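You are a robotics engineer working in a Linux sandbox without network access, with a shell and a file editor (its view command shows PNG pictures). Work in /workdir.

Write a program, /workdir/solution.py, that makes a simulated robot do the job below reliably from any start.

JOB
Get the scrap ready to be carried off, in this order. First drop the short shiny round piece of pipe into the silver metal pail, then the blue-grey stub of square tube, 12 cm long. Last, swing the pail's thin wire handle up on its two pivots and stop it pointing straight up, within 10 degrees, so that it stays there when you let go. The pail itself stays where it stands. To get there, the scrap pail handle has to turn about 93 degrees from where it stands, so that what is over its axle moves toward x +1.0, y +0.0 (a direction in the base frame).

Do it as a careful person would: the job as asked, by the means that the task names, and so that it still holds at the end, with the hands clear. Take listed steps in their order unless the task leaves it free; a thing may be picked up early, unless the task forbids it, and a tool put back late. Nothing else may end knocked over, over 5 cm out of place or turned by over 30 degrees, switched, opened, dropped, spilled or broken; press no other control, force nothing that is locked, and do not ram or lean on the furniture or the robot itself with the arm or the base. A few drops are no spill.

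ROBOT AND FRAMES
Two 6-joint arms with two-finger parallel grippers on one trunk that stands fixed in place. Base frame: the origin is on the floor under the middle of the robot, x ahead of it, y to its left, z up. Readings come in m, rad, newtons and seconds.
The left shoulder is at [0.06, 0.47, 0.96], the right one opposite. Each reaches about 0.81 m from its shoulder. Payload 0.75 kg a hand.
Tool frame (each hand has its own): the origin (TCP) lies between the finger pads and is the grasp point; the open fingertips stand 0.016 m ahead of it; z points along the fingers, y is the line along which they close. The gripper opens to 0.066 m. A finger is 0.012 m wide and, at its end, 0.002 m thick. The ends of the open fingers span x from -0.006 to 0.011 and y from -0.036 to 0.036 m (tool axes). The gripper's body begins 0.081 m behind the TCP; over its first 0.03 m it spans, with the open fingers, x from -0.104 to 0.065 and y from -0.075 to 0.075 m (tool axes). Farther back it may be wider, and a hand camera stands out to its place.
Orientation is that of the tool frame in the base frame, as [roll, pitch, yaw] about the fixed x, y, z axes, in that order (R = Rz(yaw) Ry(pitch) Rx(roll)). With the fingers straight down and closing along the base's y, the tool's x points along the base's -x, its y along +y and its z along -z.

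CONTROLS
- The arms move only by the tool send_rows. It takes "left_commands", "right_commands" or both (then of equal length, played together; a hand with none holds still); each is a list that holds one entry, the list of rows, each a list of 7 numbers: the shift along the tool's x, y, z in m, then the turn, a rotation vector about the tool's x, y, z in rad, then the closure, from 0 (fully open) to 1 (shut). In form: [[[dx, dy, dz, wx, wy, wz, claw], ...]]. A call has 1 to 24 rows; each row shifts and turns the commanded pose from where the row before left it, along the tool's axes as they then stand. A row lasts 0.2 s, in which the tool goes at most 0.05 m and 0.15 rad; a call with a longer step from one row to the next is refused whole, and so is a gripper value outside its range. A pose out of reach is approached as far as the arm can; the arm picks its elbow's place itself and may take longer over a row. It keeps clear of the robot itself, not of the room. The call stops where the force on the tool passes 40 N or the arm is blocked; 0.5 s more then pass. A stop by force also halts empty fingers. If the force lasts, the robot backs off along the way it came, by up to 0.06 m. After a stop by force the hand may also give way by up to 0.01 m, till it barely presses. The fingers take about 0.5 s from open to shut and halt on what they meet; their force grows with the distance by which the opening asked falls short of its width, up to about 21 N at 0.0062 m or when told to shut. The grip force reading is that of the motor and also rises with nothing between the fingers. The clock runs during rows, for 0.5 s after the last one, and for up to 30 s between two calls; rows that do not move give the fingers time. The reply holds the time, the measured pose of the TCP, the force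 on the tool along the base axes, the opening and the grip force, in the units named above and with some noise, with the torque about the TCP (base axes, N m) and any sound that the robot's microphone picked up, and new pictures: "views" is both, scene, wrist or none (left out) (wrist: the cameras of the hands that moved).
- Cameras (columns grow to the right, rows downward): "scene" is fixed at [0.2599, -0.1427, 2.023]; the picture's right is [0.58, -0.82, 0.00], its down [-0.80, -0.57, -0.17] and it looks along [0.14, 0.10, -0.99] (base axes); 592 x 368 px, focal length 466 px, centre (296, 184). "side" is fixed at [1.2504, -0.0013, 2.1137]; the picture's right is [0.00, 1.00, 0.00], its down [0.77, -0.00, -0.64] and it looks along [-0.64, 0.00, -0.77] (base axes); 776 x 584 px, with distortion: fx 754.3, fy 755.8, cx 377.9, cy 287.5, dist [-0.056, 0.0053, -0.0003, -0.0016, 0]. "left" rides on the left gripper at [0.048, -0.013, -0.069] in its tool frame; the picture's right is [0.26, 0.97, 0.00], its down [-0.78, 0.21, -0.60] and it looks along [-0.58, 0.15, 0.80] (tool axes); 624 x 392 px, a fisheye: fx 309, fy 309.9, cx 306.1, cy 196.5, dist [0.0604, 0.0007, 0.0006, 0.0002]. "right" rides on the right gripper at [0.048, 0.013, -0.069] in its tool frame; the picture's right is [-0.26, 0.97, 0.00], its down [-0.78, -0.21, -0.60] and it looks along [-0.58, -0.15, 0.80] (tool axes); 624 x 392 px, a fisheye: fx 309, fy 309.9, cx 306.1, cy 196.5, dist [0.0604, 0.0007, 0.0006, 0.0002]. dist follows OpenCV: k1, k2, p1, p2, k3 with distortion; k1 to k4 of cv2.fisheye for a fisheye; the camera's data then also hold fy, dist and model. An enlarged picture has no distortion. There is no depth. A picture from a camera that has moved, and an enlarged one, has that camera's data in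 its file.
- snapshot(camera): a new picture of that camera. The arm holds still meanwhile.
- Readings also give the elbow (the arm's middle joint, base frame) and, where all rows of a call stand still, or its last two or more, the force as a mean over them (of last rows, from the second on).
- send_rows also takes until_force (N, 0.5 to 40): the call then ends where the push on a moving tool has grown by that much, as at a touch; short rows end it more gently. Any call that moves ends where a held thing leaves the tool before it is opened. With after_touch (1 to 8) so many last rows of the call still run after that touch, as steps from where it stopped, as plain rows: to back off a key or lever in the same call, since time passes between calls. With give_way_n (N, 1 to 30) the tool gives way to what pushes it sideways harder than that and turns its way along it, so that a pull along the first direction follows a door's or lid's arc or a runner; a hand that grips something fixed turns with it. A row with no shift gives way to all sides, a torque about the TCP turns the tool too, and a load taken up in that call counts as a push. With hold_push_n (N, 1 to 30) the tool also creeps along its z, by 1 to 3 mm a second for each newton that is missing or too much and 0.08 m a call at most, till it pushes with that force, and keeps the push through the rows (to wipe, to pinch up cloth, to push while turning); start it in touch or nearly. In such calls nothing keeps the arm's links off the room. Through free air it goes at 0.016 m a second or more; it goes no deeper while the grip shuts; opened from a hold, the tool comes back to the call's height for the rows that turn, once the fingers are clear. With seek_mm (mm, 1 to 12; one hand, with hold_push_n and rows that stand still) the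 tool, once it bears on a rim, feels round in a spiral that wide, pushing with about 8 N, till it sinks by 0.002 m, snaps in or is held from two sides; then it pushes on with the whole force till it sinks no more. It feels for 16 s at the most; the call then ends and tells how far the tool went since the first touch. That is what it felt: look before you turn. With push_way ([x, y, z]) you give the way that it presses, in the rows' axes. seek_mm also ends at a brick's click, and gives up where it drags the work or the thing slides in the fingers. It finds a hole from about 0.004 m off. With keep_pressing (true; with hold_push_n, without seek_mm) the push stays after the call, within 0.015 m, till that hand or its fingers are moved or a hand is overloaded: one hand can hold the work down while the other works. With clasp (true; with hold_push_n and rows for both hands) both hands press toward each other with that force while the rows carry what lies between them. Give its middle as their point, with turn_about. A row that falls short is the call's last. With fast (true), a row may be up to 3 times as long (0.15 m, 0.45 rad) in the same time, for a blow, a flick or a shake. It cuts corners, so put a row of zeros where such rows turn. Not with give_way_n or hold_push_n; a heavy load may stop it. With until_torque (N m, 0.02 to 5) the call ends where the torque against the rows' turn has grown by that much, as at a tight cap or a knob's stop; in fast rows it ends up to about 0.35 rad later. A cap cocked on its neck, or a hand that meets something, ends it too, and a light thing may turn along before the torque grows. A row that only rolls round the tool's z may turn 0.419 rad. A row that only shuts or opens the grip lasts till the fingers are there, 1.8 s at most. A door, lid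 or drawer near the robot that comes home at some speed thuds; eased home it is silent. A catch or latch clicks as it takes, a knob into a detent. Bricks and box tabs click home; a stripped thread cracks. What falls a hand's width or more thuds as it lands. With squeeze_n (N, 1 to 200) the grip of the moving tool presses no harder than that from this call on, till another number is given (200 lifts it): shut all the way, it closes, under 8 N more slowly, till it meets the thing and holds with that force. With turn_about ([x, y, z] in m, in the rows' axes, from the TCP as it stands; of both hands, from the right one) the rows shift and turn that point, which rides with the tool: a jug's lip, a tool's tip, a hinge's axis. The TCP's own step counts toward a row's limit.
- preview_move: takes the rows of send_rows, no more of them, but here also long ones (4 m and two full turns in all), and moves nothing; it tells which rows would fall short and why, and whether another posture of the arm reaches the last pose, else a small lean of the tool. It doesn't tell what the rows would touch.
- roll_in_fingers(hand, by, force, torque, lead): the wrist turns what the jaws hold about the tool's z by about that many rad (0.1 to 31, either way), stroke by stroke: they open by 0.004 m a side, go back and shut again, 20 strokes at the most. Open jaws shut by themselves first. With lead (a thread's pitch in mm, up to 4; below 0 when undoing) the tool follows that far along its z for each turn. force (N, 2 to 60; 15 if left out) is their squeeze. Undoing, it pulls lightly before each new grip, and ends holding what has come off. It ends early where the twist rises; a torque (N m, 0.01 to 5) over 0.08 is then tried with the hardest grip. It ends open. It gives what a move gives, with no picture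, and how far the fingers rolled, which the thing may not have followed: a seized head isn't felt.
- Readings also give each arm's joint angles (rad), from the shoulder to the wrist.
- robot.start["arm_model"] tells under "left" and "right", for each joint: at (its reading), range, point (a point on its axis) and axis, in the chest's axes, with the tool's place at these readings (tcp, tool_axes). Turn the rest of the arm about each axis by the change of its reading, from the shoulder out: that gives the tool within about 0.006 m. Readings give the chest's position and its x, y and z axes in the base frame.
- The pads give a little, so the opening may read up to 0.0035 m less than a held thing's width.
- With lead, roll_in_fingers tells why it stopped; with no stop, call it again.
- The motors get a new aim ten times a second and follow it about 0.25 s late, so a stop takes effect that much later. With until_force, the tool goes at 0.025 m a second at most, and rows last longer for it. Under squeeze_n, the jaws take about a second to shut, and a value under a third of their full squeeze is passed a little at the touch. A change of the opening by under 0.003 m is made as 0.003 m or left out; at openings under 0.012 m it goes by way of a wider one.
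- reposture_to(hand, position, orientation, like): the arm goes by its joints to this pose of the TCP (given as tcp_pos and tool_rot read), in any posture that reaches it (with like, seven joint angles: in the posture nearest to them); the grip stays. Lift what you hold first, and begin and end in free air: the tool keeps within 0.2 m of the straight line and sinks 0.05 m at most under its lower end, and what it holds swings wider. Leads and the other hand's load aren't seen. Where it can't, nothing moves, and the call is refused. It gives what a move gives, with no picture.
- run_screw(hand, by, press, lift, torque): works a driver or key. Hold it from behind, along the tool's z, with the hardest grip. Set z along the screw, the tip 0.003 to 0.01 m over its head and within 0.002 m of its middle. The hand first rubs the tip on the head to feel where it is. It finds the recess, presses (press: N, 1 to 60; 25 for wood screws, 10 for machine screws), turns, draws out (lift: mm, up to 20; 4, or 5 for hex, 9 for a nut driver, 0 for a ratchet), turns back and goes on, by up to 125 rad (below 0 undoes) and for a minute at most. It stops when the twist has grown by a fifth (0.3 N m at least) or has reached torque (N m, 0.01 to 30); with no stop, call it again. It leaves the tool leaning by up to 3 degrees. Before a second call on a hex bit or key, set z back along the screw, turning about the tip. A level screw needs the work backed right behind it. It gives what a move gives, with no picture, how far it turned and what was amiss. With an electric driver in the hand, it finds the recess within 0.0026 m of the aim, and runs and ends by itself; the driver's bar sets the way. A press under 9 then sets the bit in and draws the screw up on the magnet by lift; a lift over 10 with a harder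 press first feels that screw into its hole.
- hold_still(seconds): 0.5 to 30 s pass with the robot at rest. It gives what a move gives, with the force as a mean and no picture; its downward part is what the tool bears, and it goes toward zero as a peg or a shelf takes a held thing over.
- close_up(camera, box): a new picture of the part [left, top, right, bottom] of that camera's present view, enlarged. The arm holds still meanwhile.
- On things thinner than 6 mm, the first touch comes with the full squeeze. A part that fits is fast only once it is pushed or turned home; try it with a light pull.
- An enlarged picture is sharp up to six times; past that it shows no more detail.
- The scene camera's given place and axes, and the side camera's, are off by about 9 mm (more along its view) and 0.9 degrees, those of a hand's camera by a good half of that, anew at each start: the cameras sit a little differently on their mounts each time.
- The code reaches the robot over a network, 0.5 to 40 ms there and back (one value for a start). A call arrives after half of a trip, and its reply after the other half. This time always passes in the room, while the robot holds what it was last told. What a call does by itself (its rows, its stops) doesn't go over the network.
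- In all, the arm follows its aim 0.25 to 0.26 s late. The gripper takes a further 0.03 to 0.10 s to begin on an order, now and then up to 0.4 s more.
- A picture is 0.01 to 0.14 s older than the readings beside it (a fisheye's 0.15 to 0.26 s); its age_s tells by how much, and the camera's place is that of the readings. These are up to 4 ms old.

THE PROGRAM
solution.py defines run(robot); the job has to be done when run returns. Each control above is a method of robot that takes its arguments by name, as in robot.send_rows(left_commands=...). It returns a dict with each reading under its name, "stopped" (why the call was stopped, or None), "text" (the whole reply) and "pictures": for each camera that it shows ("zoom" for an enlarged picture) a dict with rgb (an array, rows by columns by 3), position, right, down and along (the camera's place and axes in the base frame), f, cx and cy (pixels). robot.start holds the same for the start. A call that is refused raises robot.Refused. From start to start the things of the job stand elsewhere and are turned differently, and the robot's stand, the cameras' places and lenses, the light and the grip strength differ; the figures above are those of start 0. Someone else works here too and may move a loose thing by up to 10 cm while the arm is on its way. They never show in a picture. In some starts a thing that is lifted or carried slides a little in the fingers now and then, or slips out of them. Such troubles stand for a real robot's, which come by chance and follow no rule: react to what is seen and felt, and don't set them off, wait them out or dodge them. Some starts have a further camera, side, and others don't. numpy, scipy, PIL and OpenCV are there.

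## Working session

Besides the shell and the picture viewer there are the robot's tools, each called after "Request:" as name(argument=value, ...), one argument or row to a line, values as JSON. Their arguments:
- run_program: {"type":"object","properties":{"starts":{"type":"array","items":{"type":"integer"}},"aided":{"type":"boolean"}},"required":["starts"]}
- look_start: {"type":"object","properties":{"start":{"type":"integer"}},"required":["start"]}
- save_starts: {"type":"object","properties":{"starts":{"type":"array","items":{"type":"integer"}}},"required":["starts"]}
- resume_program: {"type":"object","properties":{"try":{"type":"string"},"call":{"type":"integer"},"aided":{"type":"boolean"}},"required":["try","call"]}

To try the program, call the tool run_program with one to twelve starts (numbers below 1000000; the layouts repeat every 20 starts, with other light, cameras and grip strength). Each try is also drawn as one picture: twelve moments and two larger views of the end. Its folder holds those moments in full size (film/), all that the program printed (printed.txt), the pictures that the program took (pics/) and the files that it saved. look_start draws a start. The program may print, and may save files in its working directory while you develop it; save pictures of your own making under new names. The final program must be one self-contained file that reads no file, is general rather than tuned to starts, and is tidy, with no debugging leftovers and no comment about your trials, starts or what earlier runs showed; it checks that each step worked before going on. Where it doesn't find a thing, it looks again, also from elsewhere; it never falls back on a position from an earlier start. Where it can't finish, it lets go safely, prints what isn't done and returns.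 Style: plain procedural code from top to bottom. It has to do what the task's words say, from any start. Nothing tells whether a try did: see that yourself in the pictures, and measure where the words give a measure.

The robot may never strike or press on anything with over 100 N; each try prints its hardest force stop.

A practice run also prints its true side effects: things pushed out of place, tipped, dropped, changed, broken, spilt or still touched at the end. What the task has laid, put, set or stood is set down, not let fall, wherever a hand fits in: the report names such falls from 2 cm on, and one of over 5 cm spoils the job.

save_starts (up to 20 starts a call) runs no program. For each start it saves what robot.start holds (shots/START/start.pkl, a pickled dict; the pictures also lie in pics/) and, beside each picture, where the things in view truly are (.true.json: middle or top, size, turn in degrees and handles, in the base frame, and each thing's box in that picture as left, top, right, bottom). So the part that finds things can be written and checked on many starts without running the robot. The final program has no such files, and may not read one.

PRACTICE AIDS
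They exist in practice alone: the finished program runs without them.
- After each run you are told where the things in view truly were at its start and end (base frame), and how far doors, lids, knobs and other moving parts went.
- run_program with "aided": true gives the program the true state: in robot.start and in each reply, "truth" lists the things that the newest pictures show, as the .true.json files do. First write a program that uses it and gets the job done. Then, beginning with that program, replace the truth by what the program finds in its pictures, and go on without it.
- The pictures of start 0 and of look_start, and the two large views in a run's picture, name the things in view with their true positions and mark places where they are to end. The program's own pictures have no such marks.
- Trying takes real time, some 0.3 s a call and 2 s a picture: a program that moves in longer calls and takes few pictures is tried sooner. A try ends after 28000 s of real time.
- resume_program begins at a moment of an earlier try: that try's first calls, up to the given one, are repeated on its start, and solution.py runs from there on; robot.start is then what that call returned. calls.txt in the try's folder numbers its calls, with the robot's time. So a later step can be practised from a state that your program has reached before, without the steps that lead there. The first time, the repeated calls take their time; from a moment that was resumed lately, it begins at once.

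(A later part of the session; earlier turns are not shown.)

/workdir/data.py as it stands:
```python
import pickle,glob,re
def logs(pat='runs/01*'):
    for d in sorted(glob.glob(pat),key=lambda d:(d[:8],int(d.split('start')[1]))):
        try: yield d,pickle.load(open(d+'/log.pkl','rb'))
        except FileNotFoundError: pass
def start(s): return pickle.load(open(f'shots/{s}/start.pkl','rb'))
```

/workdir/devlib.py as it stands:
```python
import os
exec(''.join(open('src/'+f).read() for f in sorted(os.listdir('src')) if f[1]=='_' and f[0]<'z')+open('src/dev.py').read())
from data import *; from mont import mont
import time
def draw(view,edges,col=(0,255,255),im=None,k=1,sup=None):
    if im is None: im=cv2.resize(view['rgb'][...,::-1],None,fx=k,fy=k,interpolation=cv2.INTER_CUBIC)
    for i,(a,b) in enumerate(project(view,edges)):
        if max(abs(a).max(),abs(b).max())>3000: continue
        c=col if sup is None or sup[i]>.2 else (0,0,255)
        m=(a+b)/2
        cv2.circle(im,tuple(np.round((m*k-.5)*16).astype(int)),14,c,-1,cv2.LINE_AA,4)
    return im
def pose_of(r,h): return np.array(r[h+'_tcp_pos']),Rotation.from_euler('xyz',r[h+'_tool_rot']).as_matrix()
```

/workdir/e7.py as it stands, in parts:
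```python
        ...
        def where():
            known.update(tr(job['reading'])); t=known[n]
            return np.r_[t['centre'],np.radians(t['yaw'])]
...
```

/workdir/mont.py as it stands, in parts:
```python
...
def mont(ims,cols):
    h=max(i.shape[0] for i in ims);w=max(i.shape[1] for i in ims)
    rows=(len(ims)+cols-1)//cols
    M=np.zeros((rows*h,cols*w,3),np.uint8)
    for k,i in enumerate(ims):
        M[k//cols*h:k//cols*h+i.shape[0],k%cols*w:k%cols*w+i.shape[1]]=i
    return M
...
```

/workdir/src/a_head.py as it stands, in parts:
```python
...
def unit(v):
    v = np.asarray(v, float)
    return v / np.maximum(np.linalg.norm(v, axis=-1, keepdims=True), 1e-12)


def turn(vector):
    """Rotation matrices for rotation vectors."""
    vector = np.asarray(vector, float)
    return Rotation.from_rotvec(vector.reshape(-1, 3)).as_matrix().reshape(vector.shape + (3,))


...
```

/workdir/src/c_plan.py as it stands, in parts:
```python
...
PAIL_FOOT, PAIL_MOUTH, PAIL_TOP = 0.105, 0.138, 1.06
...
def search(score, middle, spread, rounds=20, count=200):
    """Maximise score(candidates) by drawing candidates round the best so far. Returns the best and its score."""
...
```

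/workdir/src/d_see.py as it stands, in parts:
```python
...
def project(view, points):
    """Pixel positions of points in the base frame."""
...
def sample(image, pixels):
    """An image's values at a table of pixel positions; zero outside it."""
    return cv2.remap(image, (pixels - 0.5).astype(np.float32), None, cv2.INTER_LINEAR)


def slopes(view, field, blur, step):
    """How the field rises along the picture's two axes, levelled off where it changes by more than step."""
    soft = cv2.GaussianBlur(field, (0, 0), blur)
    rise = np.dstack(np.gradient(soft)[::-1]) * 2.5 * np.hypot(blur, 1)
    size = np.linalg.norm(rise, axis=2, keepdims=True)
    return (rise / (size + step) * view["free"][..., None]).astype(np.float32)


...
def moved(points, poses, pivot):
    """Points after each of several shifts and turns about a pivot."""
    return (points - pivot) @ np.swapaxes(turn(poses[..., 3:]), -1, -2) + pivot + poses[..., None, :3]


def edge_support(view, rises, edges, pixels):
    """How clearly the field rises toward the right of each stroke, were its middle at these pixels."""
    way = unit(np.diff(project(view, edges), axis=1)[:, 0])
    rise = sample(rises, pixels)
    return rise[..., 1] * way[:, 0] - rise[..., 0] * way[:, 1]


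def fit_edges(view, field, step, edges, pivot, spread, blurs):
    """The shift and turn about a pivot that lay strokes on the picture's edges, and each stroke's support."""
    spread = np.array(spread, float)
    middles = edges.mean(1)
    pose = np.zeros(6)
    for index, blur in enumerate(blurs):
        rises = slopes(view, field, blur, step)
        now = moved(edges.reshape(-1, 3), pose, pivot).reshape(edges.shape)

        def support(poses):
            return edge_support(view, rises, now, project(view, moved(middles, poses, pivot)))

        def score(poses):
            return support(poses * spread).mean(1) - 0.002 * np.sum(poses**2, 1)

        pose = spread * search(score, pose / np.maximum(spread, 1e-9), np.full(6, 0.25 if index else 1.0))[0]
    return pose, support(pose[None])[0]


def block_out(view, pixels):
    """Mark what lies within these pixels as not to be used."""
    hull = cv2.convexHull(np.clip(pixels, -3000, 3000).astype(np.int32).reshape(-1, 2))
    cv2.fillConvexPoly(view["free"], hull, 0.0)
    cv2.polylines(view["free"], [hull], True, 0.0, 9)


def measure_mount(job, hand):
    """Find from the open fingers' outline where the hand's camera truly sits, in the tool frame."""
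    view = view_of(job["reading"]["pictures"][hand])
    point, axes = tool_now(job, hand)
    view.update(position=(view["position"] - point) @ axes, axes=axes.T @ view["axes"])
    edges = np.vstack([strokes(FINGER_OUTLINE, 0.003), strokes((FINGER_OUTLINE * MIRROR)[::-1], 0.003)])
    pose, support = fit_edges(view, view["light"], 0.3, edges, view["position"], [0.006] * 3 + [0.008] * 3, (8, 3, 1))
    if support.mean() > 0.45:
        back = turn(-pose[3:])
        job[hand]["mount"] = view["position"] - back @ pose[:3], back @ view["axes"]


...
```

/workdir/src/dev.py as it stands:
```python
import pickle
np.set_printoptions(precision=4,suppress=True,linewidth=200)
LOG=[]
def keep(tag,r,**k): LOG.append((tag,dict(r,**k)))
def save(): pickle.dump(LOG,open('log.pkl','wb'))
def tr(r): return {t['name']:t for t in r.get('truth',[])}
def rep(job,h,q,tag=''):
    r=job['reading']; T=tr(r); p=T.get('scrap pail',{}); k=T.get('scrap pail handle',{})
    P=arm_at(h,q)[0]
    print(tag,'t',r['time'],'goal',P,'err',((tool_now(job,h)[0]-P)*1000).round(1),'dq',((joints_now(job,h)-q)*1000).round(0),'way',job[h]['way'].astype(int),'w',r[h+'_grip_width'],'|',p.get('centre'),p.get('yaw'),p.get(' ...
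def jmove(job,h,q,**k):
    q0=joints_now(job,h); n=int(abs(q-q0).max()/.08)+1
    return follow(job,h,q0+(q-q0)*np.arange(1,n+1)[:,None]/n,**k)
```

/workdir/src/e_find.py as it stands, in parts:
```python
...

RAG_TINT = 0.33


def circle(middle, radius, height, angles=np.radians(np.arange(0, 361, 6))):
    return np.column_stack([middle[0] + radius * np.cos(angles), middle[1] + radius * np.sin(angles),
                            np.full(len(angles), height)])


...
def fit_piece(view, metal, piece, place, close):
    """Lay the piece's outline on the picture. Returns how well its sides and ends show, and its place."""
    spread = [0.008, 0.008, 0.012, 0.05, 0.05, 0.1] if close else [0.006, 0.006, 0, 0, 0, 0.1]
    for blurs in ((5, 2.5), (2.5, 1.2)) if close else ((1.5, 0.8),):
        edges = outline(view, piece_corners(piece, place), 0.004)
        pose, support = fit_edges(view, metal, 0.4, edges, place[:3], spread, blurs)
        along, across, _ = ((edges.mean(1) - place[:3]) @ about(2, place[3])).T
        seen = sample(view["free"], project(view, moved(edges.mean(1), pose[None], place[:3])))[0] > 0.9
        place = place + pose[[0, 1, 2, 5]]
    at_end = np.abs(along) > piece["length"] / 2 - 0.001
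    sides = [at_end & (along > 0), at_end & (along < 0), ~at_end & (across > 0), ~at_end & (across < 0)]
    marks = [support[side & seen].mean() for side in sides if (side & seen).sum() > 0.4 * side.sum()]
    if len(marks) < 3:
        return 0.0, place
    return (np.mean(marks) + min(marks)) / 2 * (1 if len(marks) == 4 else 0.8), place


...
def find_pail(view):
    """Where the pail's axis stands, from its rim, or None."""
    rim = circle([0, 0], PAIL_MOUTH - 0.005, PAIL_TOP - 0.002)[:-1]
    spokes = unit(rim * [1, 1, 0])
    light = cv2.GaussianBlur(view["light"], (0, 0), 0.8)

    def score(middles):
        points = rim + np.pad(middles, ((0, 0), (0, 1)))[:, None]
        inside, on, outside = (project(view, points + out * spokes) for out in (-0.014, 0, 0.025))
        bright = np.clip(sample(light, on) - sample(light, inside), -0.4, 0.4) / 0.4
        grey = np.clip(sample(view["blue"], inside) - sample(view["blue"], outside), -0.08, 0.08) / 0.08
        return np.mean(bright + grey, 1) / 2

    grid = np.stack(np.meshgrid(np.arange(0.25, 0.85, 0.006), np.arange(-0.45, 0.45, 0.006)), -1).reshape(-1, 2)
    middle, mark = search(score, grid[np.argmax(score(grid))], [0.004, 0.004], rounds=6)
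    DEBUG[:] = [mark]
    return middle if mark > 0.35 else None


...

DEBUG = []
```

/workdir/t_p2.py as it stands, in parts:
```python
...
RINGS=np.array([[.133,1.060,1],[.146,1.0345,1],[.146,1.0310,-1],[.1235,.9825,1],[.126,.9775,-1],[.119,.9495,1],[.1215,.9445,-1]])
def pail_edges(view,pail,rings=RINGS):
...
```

View /workdir/v/m0.png

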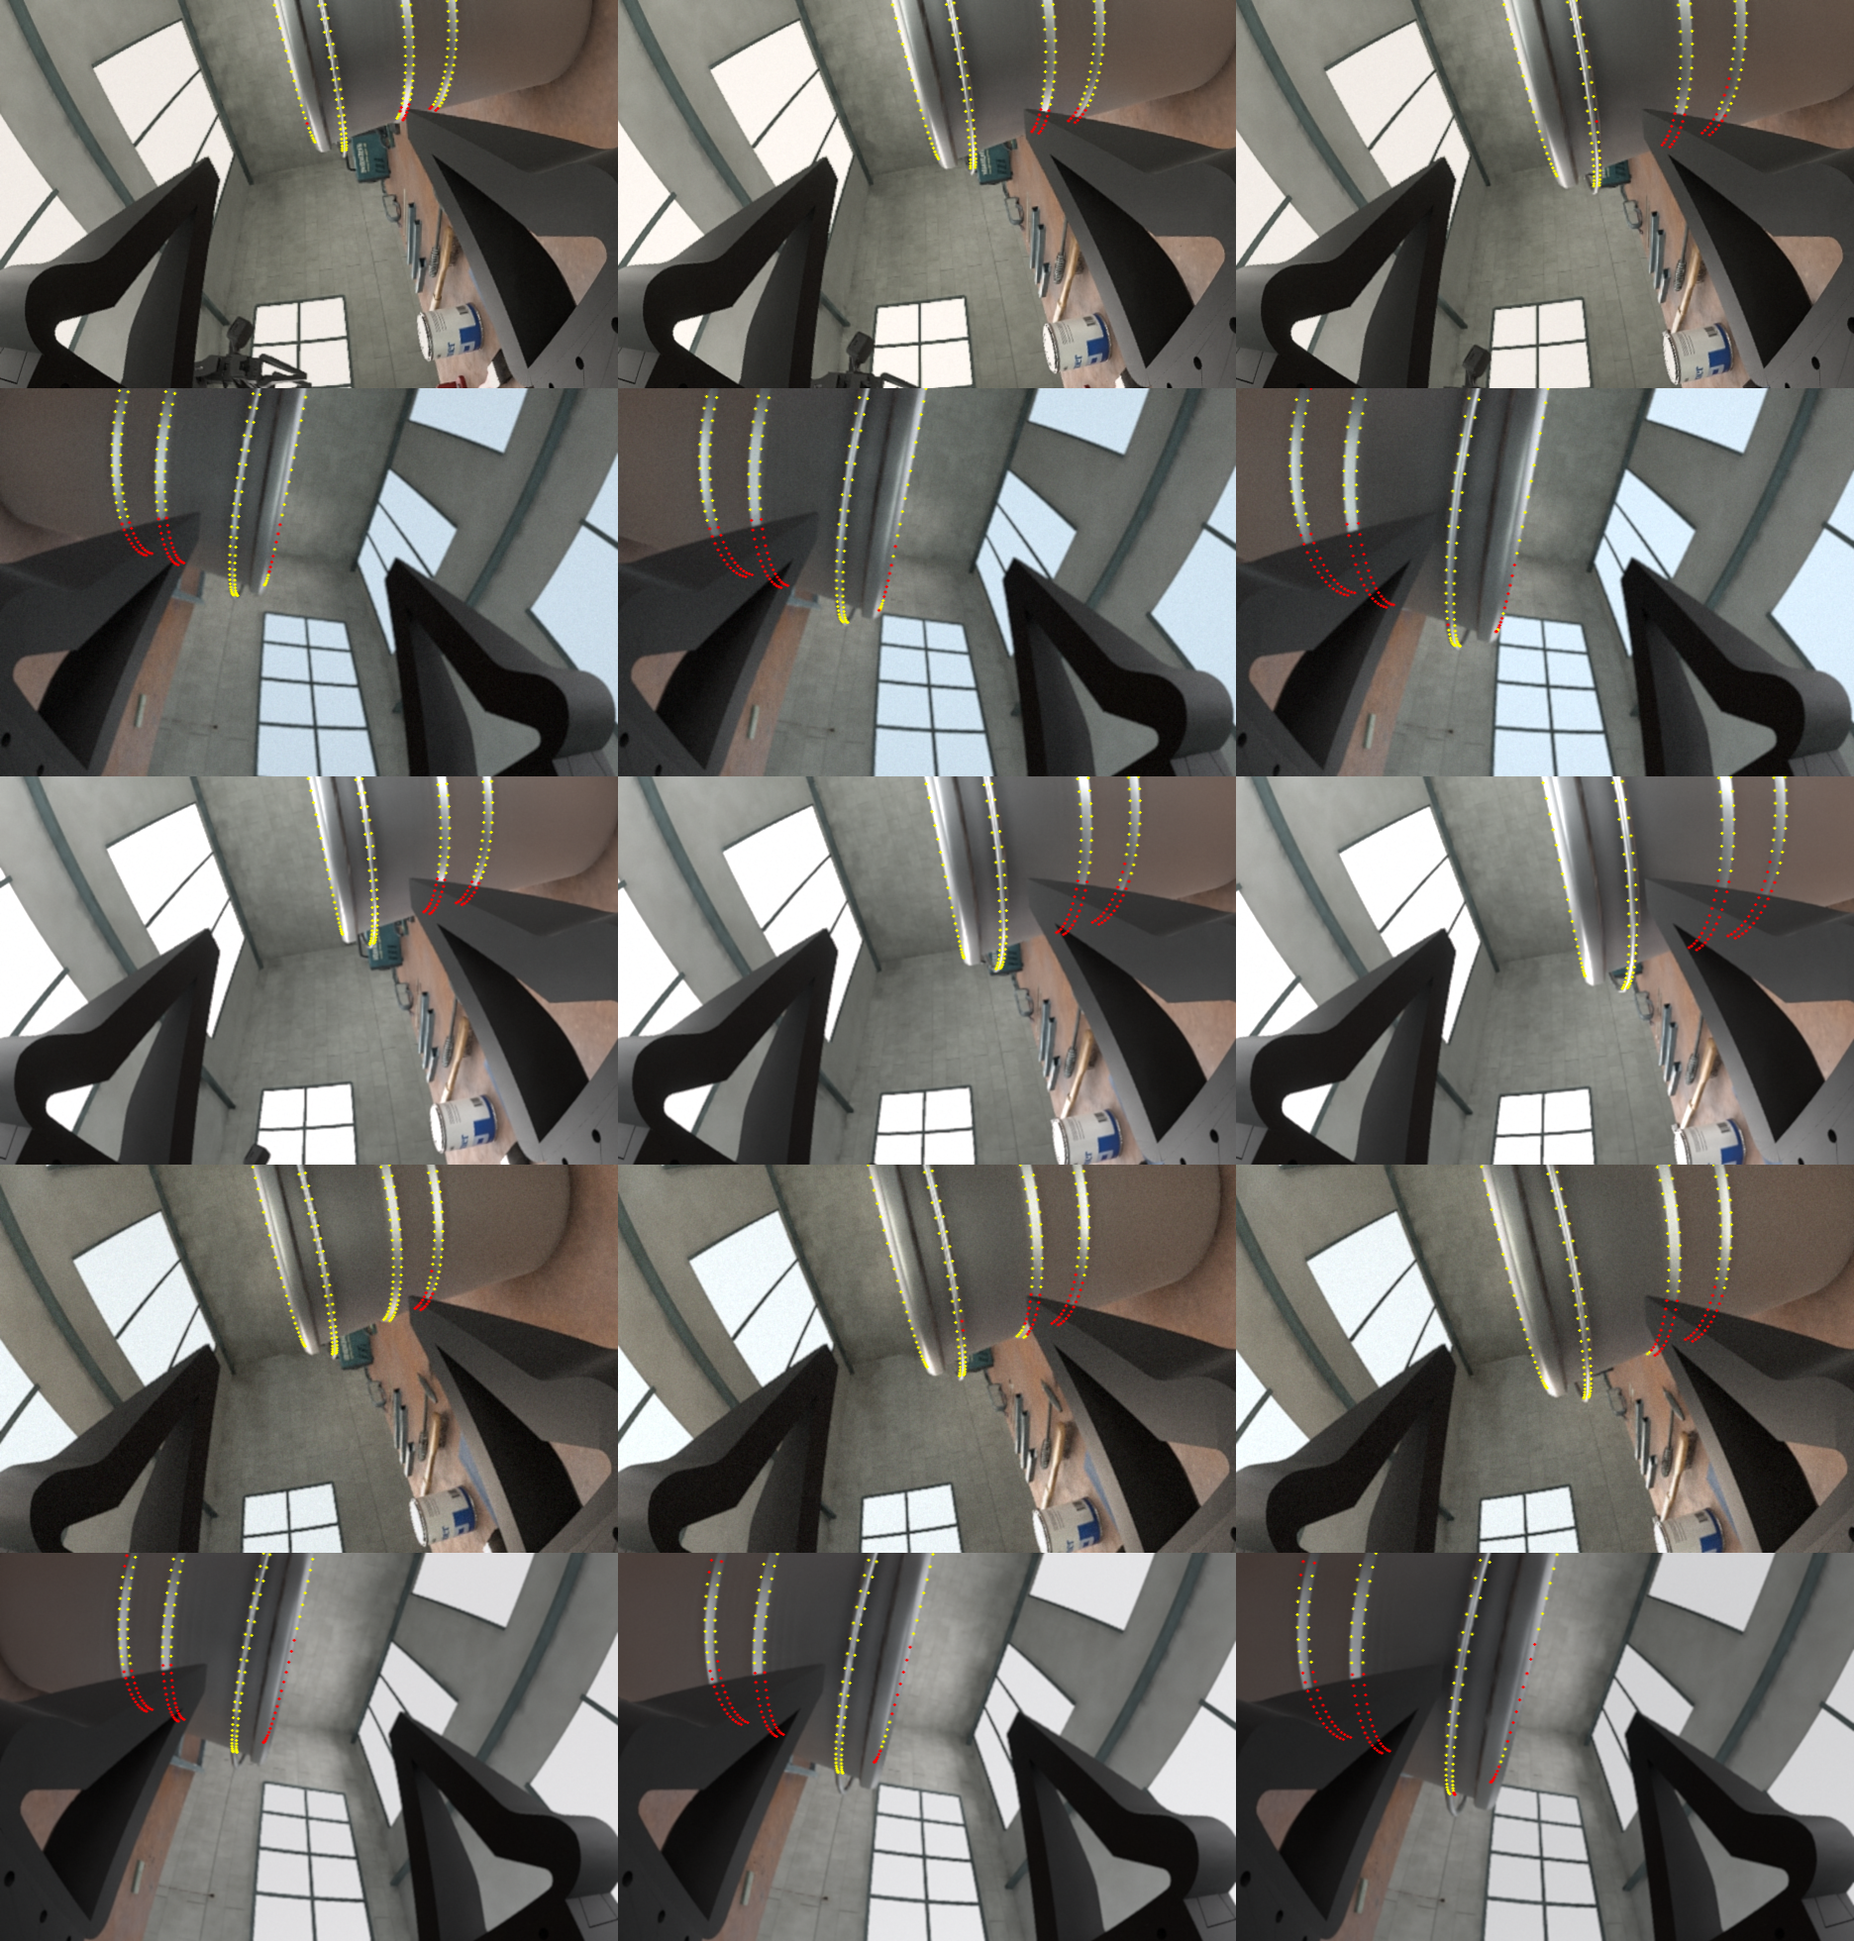

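```bash
cd /workdir && cat > t_p3.py <<'E'
from t_p2 import *
from scipy.optimize import least_squares
from scipy.sparse import lil_matrix
res=pickle.load(open('pfit.pkl','rb'))
def pts(pail,rings,ids,ang):
    r=rings[ids,0]; z=rings[ids,1].copy()
    P=np.column_stack([pail[0]+r*np.cos(ang),pail[1]+r*np.sin(ang),z])
    w=(ids==1)|(ids==2)
    P[w,2]+=(.146+(P[w,0]-pail[0]))*np.sin(np.radians(3))
    return P
obs=[]
for v,(pose,pivot) in zip(V,res):
    view=v['view']; edges,ids=pail_edges(view,v['pail'])
    mid=edges.mean(1); ang=np.arctan2(mid[:,1]-v['pail'][1],mid[:,0]-v['pail'][0])
    now=moved(edges.reshape(-1,3),pose,pivot).reshape(edges.shape)
    px=project(view,now); way=unit(px[:,1]-px[:,0]); n=np.column_stack([-way[:,1],way[:,0]]); m=px.mean(1)
    lin=cv2.GaussianBlur(view['rgb'].astype(np.float32).mean(2),(0,0),.7)
    t=np.arange(-3,3.01,.1)
    prof=sum(sample(lin,m[:,None]+(t[None,:,None]+.5)*n[:,None]+k*way[:,None])-sample(lin,m[:,None]+(t[None,:,None]-.5)*n[:,None]+k*way[:,None]) for k in (-2,-1,0,1,2))/5
    w=np.maximum(prof-.6*prof.max(1,keepdims=True),0); off=(w*t).sum(1)/(w.sum(1)+1e-9)
    ok=(prof.max(1)>5)&(abs(off)<2.3)&(sample(view['free'],m[None])[0]>.99)&(m[:,1]>4)
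    obs.append((ids[ok],ang[ok],m[ok]+off[ok,None]*n[ok],n[ok]))
N=len(V)
def unpack(x):
    rings=RINGS.copy(); rings[:,:2]+=x[:14].reshape(7,2); return rings,np.column_stack([x[14:].reshape(N,5),np.zeros(N)])
def f(x):
    rings,poses=unpack(x); out=[];cams=[]
    for v,(_,pivot),pose,(ids,ang,m,n) in zip(V,res,poses,obs):
        out.append(((project(v['view'],moved(pts(v['pail'],rings,ids,ang),pose,pivot))-m)*n).sum(1)/.3)
        cams.append((v['view']['position']-pivot-pose[:3])@turn(pose[3:])+pivot)
    cams=np.array(cams); read=np.array([v['view']['position'] for v in V])
    d=lambda c:np.linalg.norm(c[0::3]-c[2::3],axis=1)
    f.d=(d(cams)-d(read))*1000
    out.append((d(cams)-d(read))/.0005)
    out.append(x[:14]/.01); out.append([x[1]/1e-5, (rings[1,0]-rings[2,0])/.0005]); 
    if FIX: out.append([(rings[1,0]+rings[2,0]-2*.1465)/1e-4])
    return np.concatenate(out)
for FIX in (0,1):
    x0=np.r_[np.zeros(14),np.concatenate([p[:5] for p,_ in res])]
    r0=f(x0); print('before',np.sqrt(np.mean(r0**2))*.3,f.d.round(1))
    s=least_squares(f,x0,loss='soft_l1',x_scale=.001,max_nfev=25)
    rings,poses=unpack(s.x); r=f(s.x); print('after',np.sqrt(np.mean(r**2))*.3,f.d.round(1),f.d.mean()); print(rings)
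    print((poses[:,:3].mean(0)*1000).round(1),np.degrees(poses[:,3:].mean(0)).round(2))
    print((poses[:,:3]*1000).round(1).reshape(-1,9))
E
time python t_p3.py
```

```text
before 0.8526254187637906 [-1.5 -1.8 -1.1 -0.4 -1.  -0.  -1.1 -0.2  0.4  0.7 -0.4 -0.6 -0.2 -1.1 -2.2]
after 0.43272083147324075 [ 0.1  0.3  0.3  0.5  0.2  0.3  0.1  0.4  0.9  1.6  0.5  0.4  0.4  0.2 -0.4] 0.3872582060411537
[[ 0.1333  1.06    1.    ]
 [ 0.1444  1.034   1.    ]
 [ 0.145   1.0316 -1.    ]
 [ 0.121   0.9814  1.    ]
 [ 0.1227  0.9764 -1.    ]
 [ 0.1166  0.948   1.    ]
 [ 0.1173  0.9425 -1.    ]]
[-0.6 -2.4  1. ] [0.59 0.56 0.  ]
[[ 11.5 -26.8   4.4  11.5 -24.8   4.1  11.5 -23.7   3.8]
 [-11.1 -17.   -8.1 -11.3 -17.   -6.8 -11.4 -16.4  -5.9]
 [  1.   -8.8  -7.1   1.1  -6.1  -6.1   0.9  -5.7  -5.1]
 [  8.4  -1.8  16.9   8.6   0.2  14.1   8.2   0.9  12.1]
 [ -7.  -12.6  -4.3  -5.1  -8.7  -4.1  -6.8 -10.9  -4. ]
 [ -0.3  -5.1   7.4  -0.5  -4.7   6.6  -0.5  -3.6   6.2]
 [-12.6  31.6   2.4 -12.7  28.2   2.2 -12.4  27.4   2.4]
 [-10.1  23.8   1.8  -9.3  21.7   1.4 -10.4  20.9   0.9]
 [  6.9  -4.3  22.6   6.8  -3.5  19.9   6.1  -3.4  17.7]
 [  2.1  -4.6  10.4   2.1  -1.9   9.3   1.1  -3.8   7.9]
 [ -2.8  -8.  -13.4  -2.3  -7.1 -11.5  -2.8  -6.  -10.4]
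 [ -0.6 -10.3  -9.   -0.6  -8.4  -7.6  -0.8  -8.   -6.3]
 [ -4.3  16.4   6.1  -4.1  15.    4.9  -4.6  15.1   4.2]
 [  4.1 -29.5 -14.    3.9 -26.6 -12.5   4.2 -25.4 -11.2]
 [  5.9  13.7   1.9   6.   12.1   1.7   6.2  10.8   1.2]]
before 0.8536351297662984 [-1.5 -1.8 -1.1 -0.4 -1.  -0.  -1.1 -0.2  0.4  0.7 -0.4 -0.6 -0.2 -1.1 -2.2]
after 0.443960723691271 [ 0.4  0.8  0.6  0.5  0.1  0.3  0.4  0.5  0.9  1.3  0.7  0.6  0.5  0.5 -0.2] 0.5244425045111453
[[ 0.1338  1.06    1.    ]
 [ 0.145   1.034   1.    ]
 [ 0.1456  1.0316 -1.    ]
 [ 0.1215  0.9812  1.    ]
 [ 0.1232  0.9762 -1.    ]
 [ 0.1172  0.9477  1.    ]
 [ 0.1179  0.9422 -1.    ]]
[ 0.3 -2.4  1.1] [0.59 0.55 0.  ]
[[ 12.6 -27.1   4.4  12.5 -25.1   4.1  12.4 -23.7   3.8]
 [-10.  -17.2  -8.1 -10.4 -17.   -6.9 -10.6 -16.4  -5.9]
 [  2.1  -8.8  -7.1   2.   -6.2  -6.1   1.7  -5.8  -5.1]
 [  9.4  -1.8  17.    9.5   0.2  14.2   9.1   0.9  12.2]
 [ -6.5 -13.6  -4.2  -4.2  -8.7  -4.1  -6.3 -11.2  -3.9]
 [  0.6  -5.1   7.5   0.5  -4.8   6.7   0.4  -3.7   6.2]
 [-11.4  31.8   2.4 -11.7  28.4   2.2 -11.5  27.6   2.4]
 [ -9.2  23.8   1.9  -8.3  21.9   1.4  -9.5  21.1   0.9]
 [  7.8  -4.3  22.7   7.7  -3.5  20.    6.9  -3.4  17.8]
 [  2.8  -4.5  10.5   3.   -1.9   9.4   1.9  -3.9   8. ]
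 [ -1.8  -8.  -13.4  -1.2  -6.8 -11.6  -2.   -6.  -10.4]
 [  0.4 -10.4  -9.    0.5  -8.2  -7.6   0.1  -8.   -6.4]
 [ -3.4  16.4   6.1  -3.2  15.1   5.   -3.8  15.2   4.2]
 [  5.3 -29.6 -14.1   4.9 -26.7 -12.5   5.2 -25.4 -11.2]
 [  6.9  13.7   1.9   7.   12.    1.7   7.   10.9   1.2]]
real	0m32.732s
user	0m41.666s
sys	0m0.180s
```

```bash
cd /workdir && python - <<'E'
s=open('t_p3.py').read()
s=s.replace("""    r=rings[ids,0]; z=rings[ids,1].copy()
""","""    r=rings[ids,0]-((ids==1)|(ids==2))*(EX[0]*np.sin(ang)**2+EX[2]*np.sin(ang)**4); z=rings[ids,1].copy()
""").replace("np.sin(np.radians(3))","np.sin(np.radians(3)+EX[1])")
s=s.replace("obs=[]","obs=[];EX=np.zeros(3)").replace("x[14:].reshape(N,5)","x[14:-3].reshape(N,5)").replace("    rings,poses=unpack(x); out","    EX[:]=x[-3:]; rings,poses=unpack(x); out").replace("for p,_ in res])]","for p,_ in res]),0,0,0]").replace("print(rings)","print(rings,EX)")
s=s.replace("for FIX in (0,1)","for FIX in (0,)")
s+="""
k=0;R={i:[] for i in range(7)}
for ids,ang,m,n in obs:
    for i in range(7): R[i]+=list(r[k:k+len(ids)][ids==i]*.3)
    k+=len(ids)
print({i:round(float(np.std(R[i])),2) for i in R})
"""
open('t_p4.py','w').write(s)
E
time python t_p4.py
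```

```text
before 0.8526254187637906 [-1.5 -1.8 -1.1 -0.4 -1.  -0.  -1.1 -0.2  0.4  0.7 -0.4 -0.6 -0.2 -1.1 -2.2]
after 0.4305836385917393 [-0.   0.3  0.4  0.6  0.2  0.3  0.2  0.5  0.9  1.5  0.6  0.5  0.6  0.2 -0.2] 0.42417472283409713
[[ 0.1332  1.06    1.    ]
 [ 0.1433  1.0338  1.    ]
 [ 0.1439  1.0314 -1.    ]
 [ 0.121   0.9814  1.    ]
 [ 0.1226  0.9763 -1.    ]
 [ 0.1167  0.948   1.    ]
 [ 0.1174  0.9425 -1.    ]] [-0.0018  0.0021 -0.0013]
[-0.5 -2.4  1. ] [0.59 0.55 0.  ]
[[ 11.4 -26.8   4.4  11.6 -24.8   4.1  11.5 -23.8   3.8]
 [-11.1 -16.9  -8.1 -11.2 -17.1  -6.9 -11.3 -16.6  -5.9]
 [  1.1  -9.1  -7.1   1.1  -6.2  -6.1   0.9  -5.7  -5.2]
 [  8.5  -1.8  16.9   8.6   0.2  14.1   8.2   0.9  12.1]
 [ -6.9 -12.3  -4.2  -5.   -8.6  -4.1  -6.7 -11.   -4. ]
 [ -0.3  -5.    7.5  -0.4  -4.7   6.7  -0.5  -3.7   6.2]
 [-12.5  31.4   2.4 -12.7  28.3   2.2 -12.4  27.6   2.3]
 [-10.1  23.6   1.8  -9.3  21.7   1.4 -10.4  21.1   0.9]
 [  7.   -4.3  22.6   6.8  -3.5  19.9   6.1  -3.4  17.7]
 [  2.2  -4.6  10.5   2.2  -1.9   9.3   1.1  -3.8   7.9]
 [ -2.8  -8.2 -13.4  -2.3  -7.1 -11.6  -2.8  -5.8 -10.4]
 [ -0.6 -10.6  -9.   -0.5  -8.6  -7.6  -0.8  -8.   -6.4]
 [ -4.2  16.3   6.1  -4.1  15.    4.9  -4.6  15.2   4.1]
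 [  4.1 -29.6 -14.    4.  -26.6 -12.5   4.3 -25.4 -11.2]
 [  6.   13.7   1.9   6.   12.2   1.7   6.2  10.7   1.2]]
{0: 0.52, 1: 0.41, 2: 0.48, 3: 0.28, 4: 0.4, 5: 0.39, 6: 0.36}
real	0m19.483s
user	0m23.675s
sys	0m0.140s
```

```bash
cd /workdir && python - <<'E'
s=open('src/d_see.py').read()
old=s[s.index('def fit_edges'):s.index('def block_out')]
new='''def fit_edges(view, field, step, edges, pivot, spread, blurs, count=200):
    """The shift and turn about a pivot that lay strokes on the picture's edges, and each stroke's support.

    A stroke that is hidden or outside the picture has a support of NaN."""
    spread = np.array(spread, float)
    middles = edges.mean(1)
    pose = np.zeros(6)
    for index, blur in enumerate(blurs):
        rises = slopes(view, field, blur, step)
        now = moved(edges.reshape(-1, 3), pose, pivot).reshape(edges.shape)

        def support(poses):
            return edge_support(view, rises, now, project(view, moved(middles, poses, pivot)))

        def score(poses):
            return support(poses * spread).mean(1) - 0.002 * np.sum(poses**2, 1)

        pose = spread * search(score, pose / np.maximum(spread, 1e-9), np.full(6, 0.25 if index else 1.0),
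                               count=200 if index else count)[0]
    seen = sample(view["free"], project(view, moved(middles, pose[None], pivot)))[0] > 0.9
    return pose, np.where(seen, support(pose[None])[0], np.nan)


'''
s=s.replace(old,new).replace("if support.mean() > 0.45:","if np.nan_to_num(support).mean() > 0.45:")
open('src/d_see.py','w').write(s)
s=open('src/e_find.py').read()
s=s.replace('''        seen = sample(view["free"], project(view, moved(edges.mean(1), pose[None], place[:3])))[0] > 0.9
''','''        seen = np.isfinite(support)
''')
s=s.replace("    DEBUG[:] = [mark]\n","").replace("\n\nDEBUG = []\n","")
s=s.replace("RAG_TINT = 0.33\n",'''RAG_TINT = 0.33
# Level edges of the pail seen from the side: radius, height over the pivots, and whether it is lighter below them.
# They are the rim's top, the two sides of the lowered wire and those of the two ribs.
PAIL_RINGS = ((0.1333, 0.020, 1), (0.1444, -0.006, 1), (0.1450, -0.0084, -1), (0.1210, -0.0586, 1),
              (0.1227, -0.0636, -1), (0.1166, -0.092, 1), (0.1173, -0.0975, -1))
LOWERED = np.radians(93)
''')
s+='''

def fit_pail(view, hinge, level, rough):
    """The middle of the handle's axle and the pail's axes, from a hand's view of its near side, or None."""
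    camera = (view["position"] - hinge) @ level
    edges = []
    for radius, height, lighter in PAIL_RINGS:
        half = np.arccos(min(radius / np.hypot(*camera[:2]), 0.9)) - 0.05
        ring = circle([0, 0], radius, height, np.arctan2(camera[1], camera[0]) + lighter * np.linspace(-half, half, 31))
        if radius > PAIL_MOUTH:
            ring[:, 2] -= (radius + ring[:, 0]) * np.cos(LOWERED)
        edges.append(hinge + np.stack([ring[:-1], ring[1:]], 1) @ level.T)
    pivot = hinge + level @ [-PAIL_MOUTH, 0, -0.03]
    spread = np.array([0.02, 0.025, 0.012, 0.05, 0.05, 0]) * (1 if rough else 0.4)
    pose, support = fit_edges(view, view["light"], 0.3, np.vstack(edges), pivot, spread, (3, 1.5, 0.8),
                              count=4000 if rough else 600)
    rings = [ring[np.isfinite(ring)] for ring in support.reshape(len(PAIL_RINGS), -1)]
    DEBUG[:] = [np.array([ring.mean() for ring in rings]).round(2), [len(ring) for ring in rings]]
    if any(len(ring) < 4 or ring.mean() < 0.25 for ring in rings[1:]):
        return None
    return moved(hinge[None], pose, pivot)[0], turn(pose[3:]) @ level


DEBUG = []
'''
open('src/e_find.py','w').write(s)
E
cat > t_p5.py <<'E'
from devlib import *
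V=pickle.load(open('pv.pkl','rb'))
rng=np.random.default_rng(1)
bad=0;n=0
for v in V[::3]:
    h0=np.r_[v['pail'],1.04]; res=[]; t=time.time()
    ref=fit_pail(v['view'],*fit_pail(v['view'],h0,np.eye(3),True),False); d=list(DEBUG)
    for k in range(8):
        off=np.r_[rng.normal(0,.018,2),0]
        r=fit_pail(v['view'],h0+off,np.eye(3),True)
        if r is None: res.append('None'+str((off[:2]*1000).round())); continue
        r=fit_pail(v['view'],*r,False)
        e=((r[0]+r[1]@[-.14,0,0])-(ref[0]+ref[1]@[-.14,0,0]))*1000
        res.append('%.1f/%.1f/%.1f'%tuple(e))
    print(v['run'][5:],d,res,'%.1f'%((time.time()-t)/9))
E
python t_p5.py
```

```text
010_start1 [array([0.5 , 0.69, 0.69, 0.62, 0.67, 0.57, 0.63]), [16, 16, 16, 13, 10, 12, 12]] ['-0.2/-0.5/-0.0', '0.0/-0.0/-0.0', '0.2/0.5/-0.1', '-0.3/-0.5/0.0', '0.1/0.5/-0.1', '-0.4/-0.8/0.0', '-0.1/-0.0/-0.0', '-0.3/-0.5/0.0'] 1.3
010_start3 [array([0.36, 0.6 , 0.57, 0.59, 0.64, 0.6 , 0.63]), [20, 19, 19, 9, 9, 11, 11]] ['0.0/-0.4/0.0', '0.2/-0.4/0.0', '0.1/-0.4/0.0', '0.2/-0.5/0.0', '0.6/-1.8/0.1', '0.2/-0.6/0.0', '0.7/-1.8/0.1', '0.6/-1.5/0.1'] 1.2
010_start4 [array([0.59, 0.68, 0.66, 0.56, 0.61, 0.48, 0.58]), [17, 16, 16, 8, 8, 9, 10]] ['-0.5/-0.9/0.1', '-0.4/-1.2/0.1', '-0.7/-0.3/0.1', '0.1/0.1/0.0', '-0.4/-0.6/0.1', '-0.4/-0.3/0.1', '0.1/0.1/0.0', '-0.4/-0.6/0.1'] 1.2
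011_start0 [array([0.61, 0.66, 0.66, 0.58, 0.64, 0.54, 0.58]), [19, 18, 18, 18, 17, 12, 12]] ['0.1/0.3/-0.0', '0.4/0.5/0.0', '0.3/0.4/0.0', '0.0/0.1/-0.0', '0.0/0.2/-0.0', '0.3/0.4/0.0', '0.2/0.3/-0.0', '0.0/-0.0/0.0'] 1.2
011_start2 [array([0.05, 0.61, 0.57, 0.55, 0.59, 0.53, 0.49]), [19, 18, 18, 8, 8, 9, 9]] ['-5.1/-11.6/0.6', '0.0/-1.0/-0.1', '-5.1/-11.9/0.6', '-5.2/-11.5/0.6', '-0.8/-1.5/-0.0', '-0.0/-0.8/-0.0', '-5.4/-11.4/0.6', '-4.9/-12.3/0.6'] 1.1
011_start5 [array([0.56, 0.66, 0.67, 0.57, 0.7 , 0.64, 0.68]), [20, 18, 18, 10, 9, 10, 11]] ['-0.1/-0.5/-0.1', '0.0/-1.0/-0.1', '-0.3/-0.0/-0.1', '-0.1/-0.0/-0.1', '-0.2/-0.2/-0.1', '-0.1/-0.4/-0.1', '-0.1/-0.2/-0.1', '-0.1/0.0/-0.0'] 1.2
011_start6 [array([0.43, 0.67, 0.65, 0.6 , 0.69, 0.62, 0.68]), [20, 20, 20, 10, 9, 10, 10]] ['0.2/0.1/0.0', '0.8/0.8/0.0', '0.6/0.4/0.0', '0.3/0.2/0.0', '0.6/0.4/0.0', '0.2/0.2/0.0', '0.4/0.5/0.0', '0.5/0.3/0.0'] 1.2
011_start7 [array([0.45, 0.63, 0.63, 0.57, 0.66, 0.59, 0.65]), [20, 19, 19, 9, 8, 9, 9]] ['0.1/0.2/0.0', '-0.0/0.0/-0.0', '-0.2/-0.4/-0.0', '-0.0/-0.0/-0.0', '0.1/0.1/-0.0', '0.1/0.1/-0.0', 'None[ 46. -18.]', '-0.2/-0.1/-0.0'] 1.2
011_start8 [array([0.58, 0.64, 0.67, 0.58, 0.65, 0.58, 0.65]), [18, 17, 17, 16, 16, 7, 7]] ['-0.3/-0.5/0.1', '-0.5/-0.4/0.0', '-0.6/-0.5/0.0', '-0.3/-0.4/0.0', '-0.5/-0.6/0.1', '-0.5/-0.6/0.1', '-0.3/-0.4/0.0', '-0.1/-0.1/-0.0'] 1.2
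011_start9 [array([0.22, 0.61, 0.63, 0.57, 0.6 , 0.65, 0.7 ]), [19, 18, 18, 11, 9, 9, 9]] ['0.3/-1.1/0.0', '0.3/0.2/0.0', '0.3/0.2/-0.0', '0.5/-1.2/0.0', '0.1/0.8/-0.0', '-0.1/-0.1/0.0', '0.4/0.3/0.0', '0.0/-0.5/0.0'] 1.2
011_start10 [array([0.57, 0.66, 0.66, 0.57, 0.58, 0.49, 0.53]), [17, 17, 17, 8, 8, 10, 10]] ['-0.4/-0.9/-0.0', '-0.0/0.1/-0.0', '-0.7/-1.1/0.0', '-0.3/-0.7/0.0', '-0.7/-1.3/0.1', '0.0/0.2/-0.0', '-0.0/0.3/-0.0', '-0.8/-1.4/0.1'] 1.1
011_start11 [array([0.58, 0.65, 0.64, 0.55, 0.62, 0.47, 0.54]), [17, 16, 16, 8, 8, 8, 8]] ['0.1/0.2/0.0', '0.4/0.3/0.0', '0.5/0.9/-0.0', '1.2/2.1/-0.1', '0.1/0.2/0.0', '0.4/0.5/-0.0', '0.3/0.2/0.0', '0.8/1.4/-0.1'] 1.2
011_start12 [array([0.68, 0.71, 0.72, 0.66, 0.7 , 0.58, 0.65]), [19, 18, 18, 13, 11, 7, 8]] ['0.5/0.6/0.0', '0.1/-0.0/-0.0', '0.0/-0.2/-0.0', '0.2/0.2/0.0', '0.4/0.5/0.0', '0.5/0.7/0.0', '-0.1/0.0/0.0', '0.2/0.4/0.0'] 1.2
011_start13 [array([0.62, 0.68, 0.7 , 0.63, 0.68, 0.53, 0.57]), [16, 16, 16, 13, 13, 15, 14]] ['-0.5/-2.1/0.3', '-0.7/-1.9/0.3', '-0.3/-2.0/0.3', '-0.1/-0.1/0.0', '-1.1/-0.4/0.3', '-1.2/-0.6/0.3', '-0.8/-2.0/0.3', '-0.2/-2.1/0.3'] 1.2
011_start14 [array([0.5 , 0.61, 0.61, 0.51, 0.55, 0.5 , 0.53]), [17, 17, 17, 16, 12, 13, 13]] ['-0.2/0.2/0.0', '-0.0/0.0/-0.0', '-0.1/0.1/-0.0', '-0.2/0.1/-0.0', '0.4/-0.7/-0.0', '-0.1/0.0/-0.0', '-0.2/0.3/0.0', '0.3/-0.2/-0.0'] 1.2
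```

```bash
cd /workdir && cat > t_p6.py <<'E'
from devlib import *
V=pickle.load(open('pv.pkl','rb'))
ims=[]
for v in V[2::3]:
    view=v['view']; h0=np.r_[v['pail'],1.04]
    h,L=fit_pail(view,*fit_pail(view,h0,np.eye(3),True),False)
    cam=(view['position']-h)@L
    z=np.arange(0.005,-.23,-.005); r=.121+(z+.0586)*.132
    E=[]
    for s in(-1,1):
        a=np.arctan2(cam[1],cam[0])+s*np.arccos((.121+(cam[2]+.0586)*.132)/np.hypot(*cam[:2]))
        P=h+np.column_stack([r*np.cos(a),r*np.sin(a),z])@L.T
        E.append(np.stack([P[:-1],P[1:]],1))
    im=draw(view,np.vstack(E))
    x0=224 if v['hand']=='right' else 0
    ims.append(cv2.resize(im[40:300,x0:x0+400],None,fx=1.5,fy=1.5,interpolation=cv2.INTER_CUBIC))
cv2.imwrite('v/m0.png',mont(ims,3))
E
python t_p6.py
```

```text
(no output)
```

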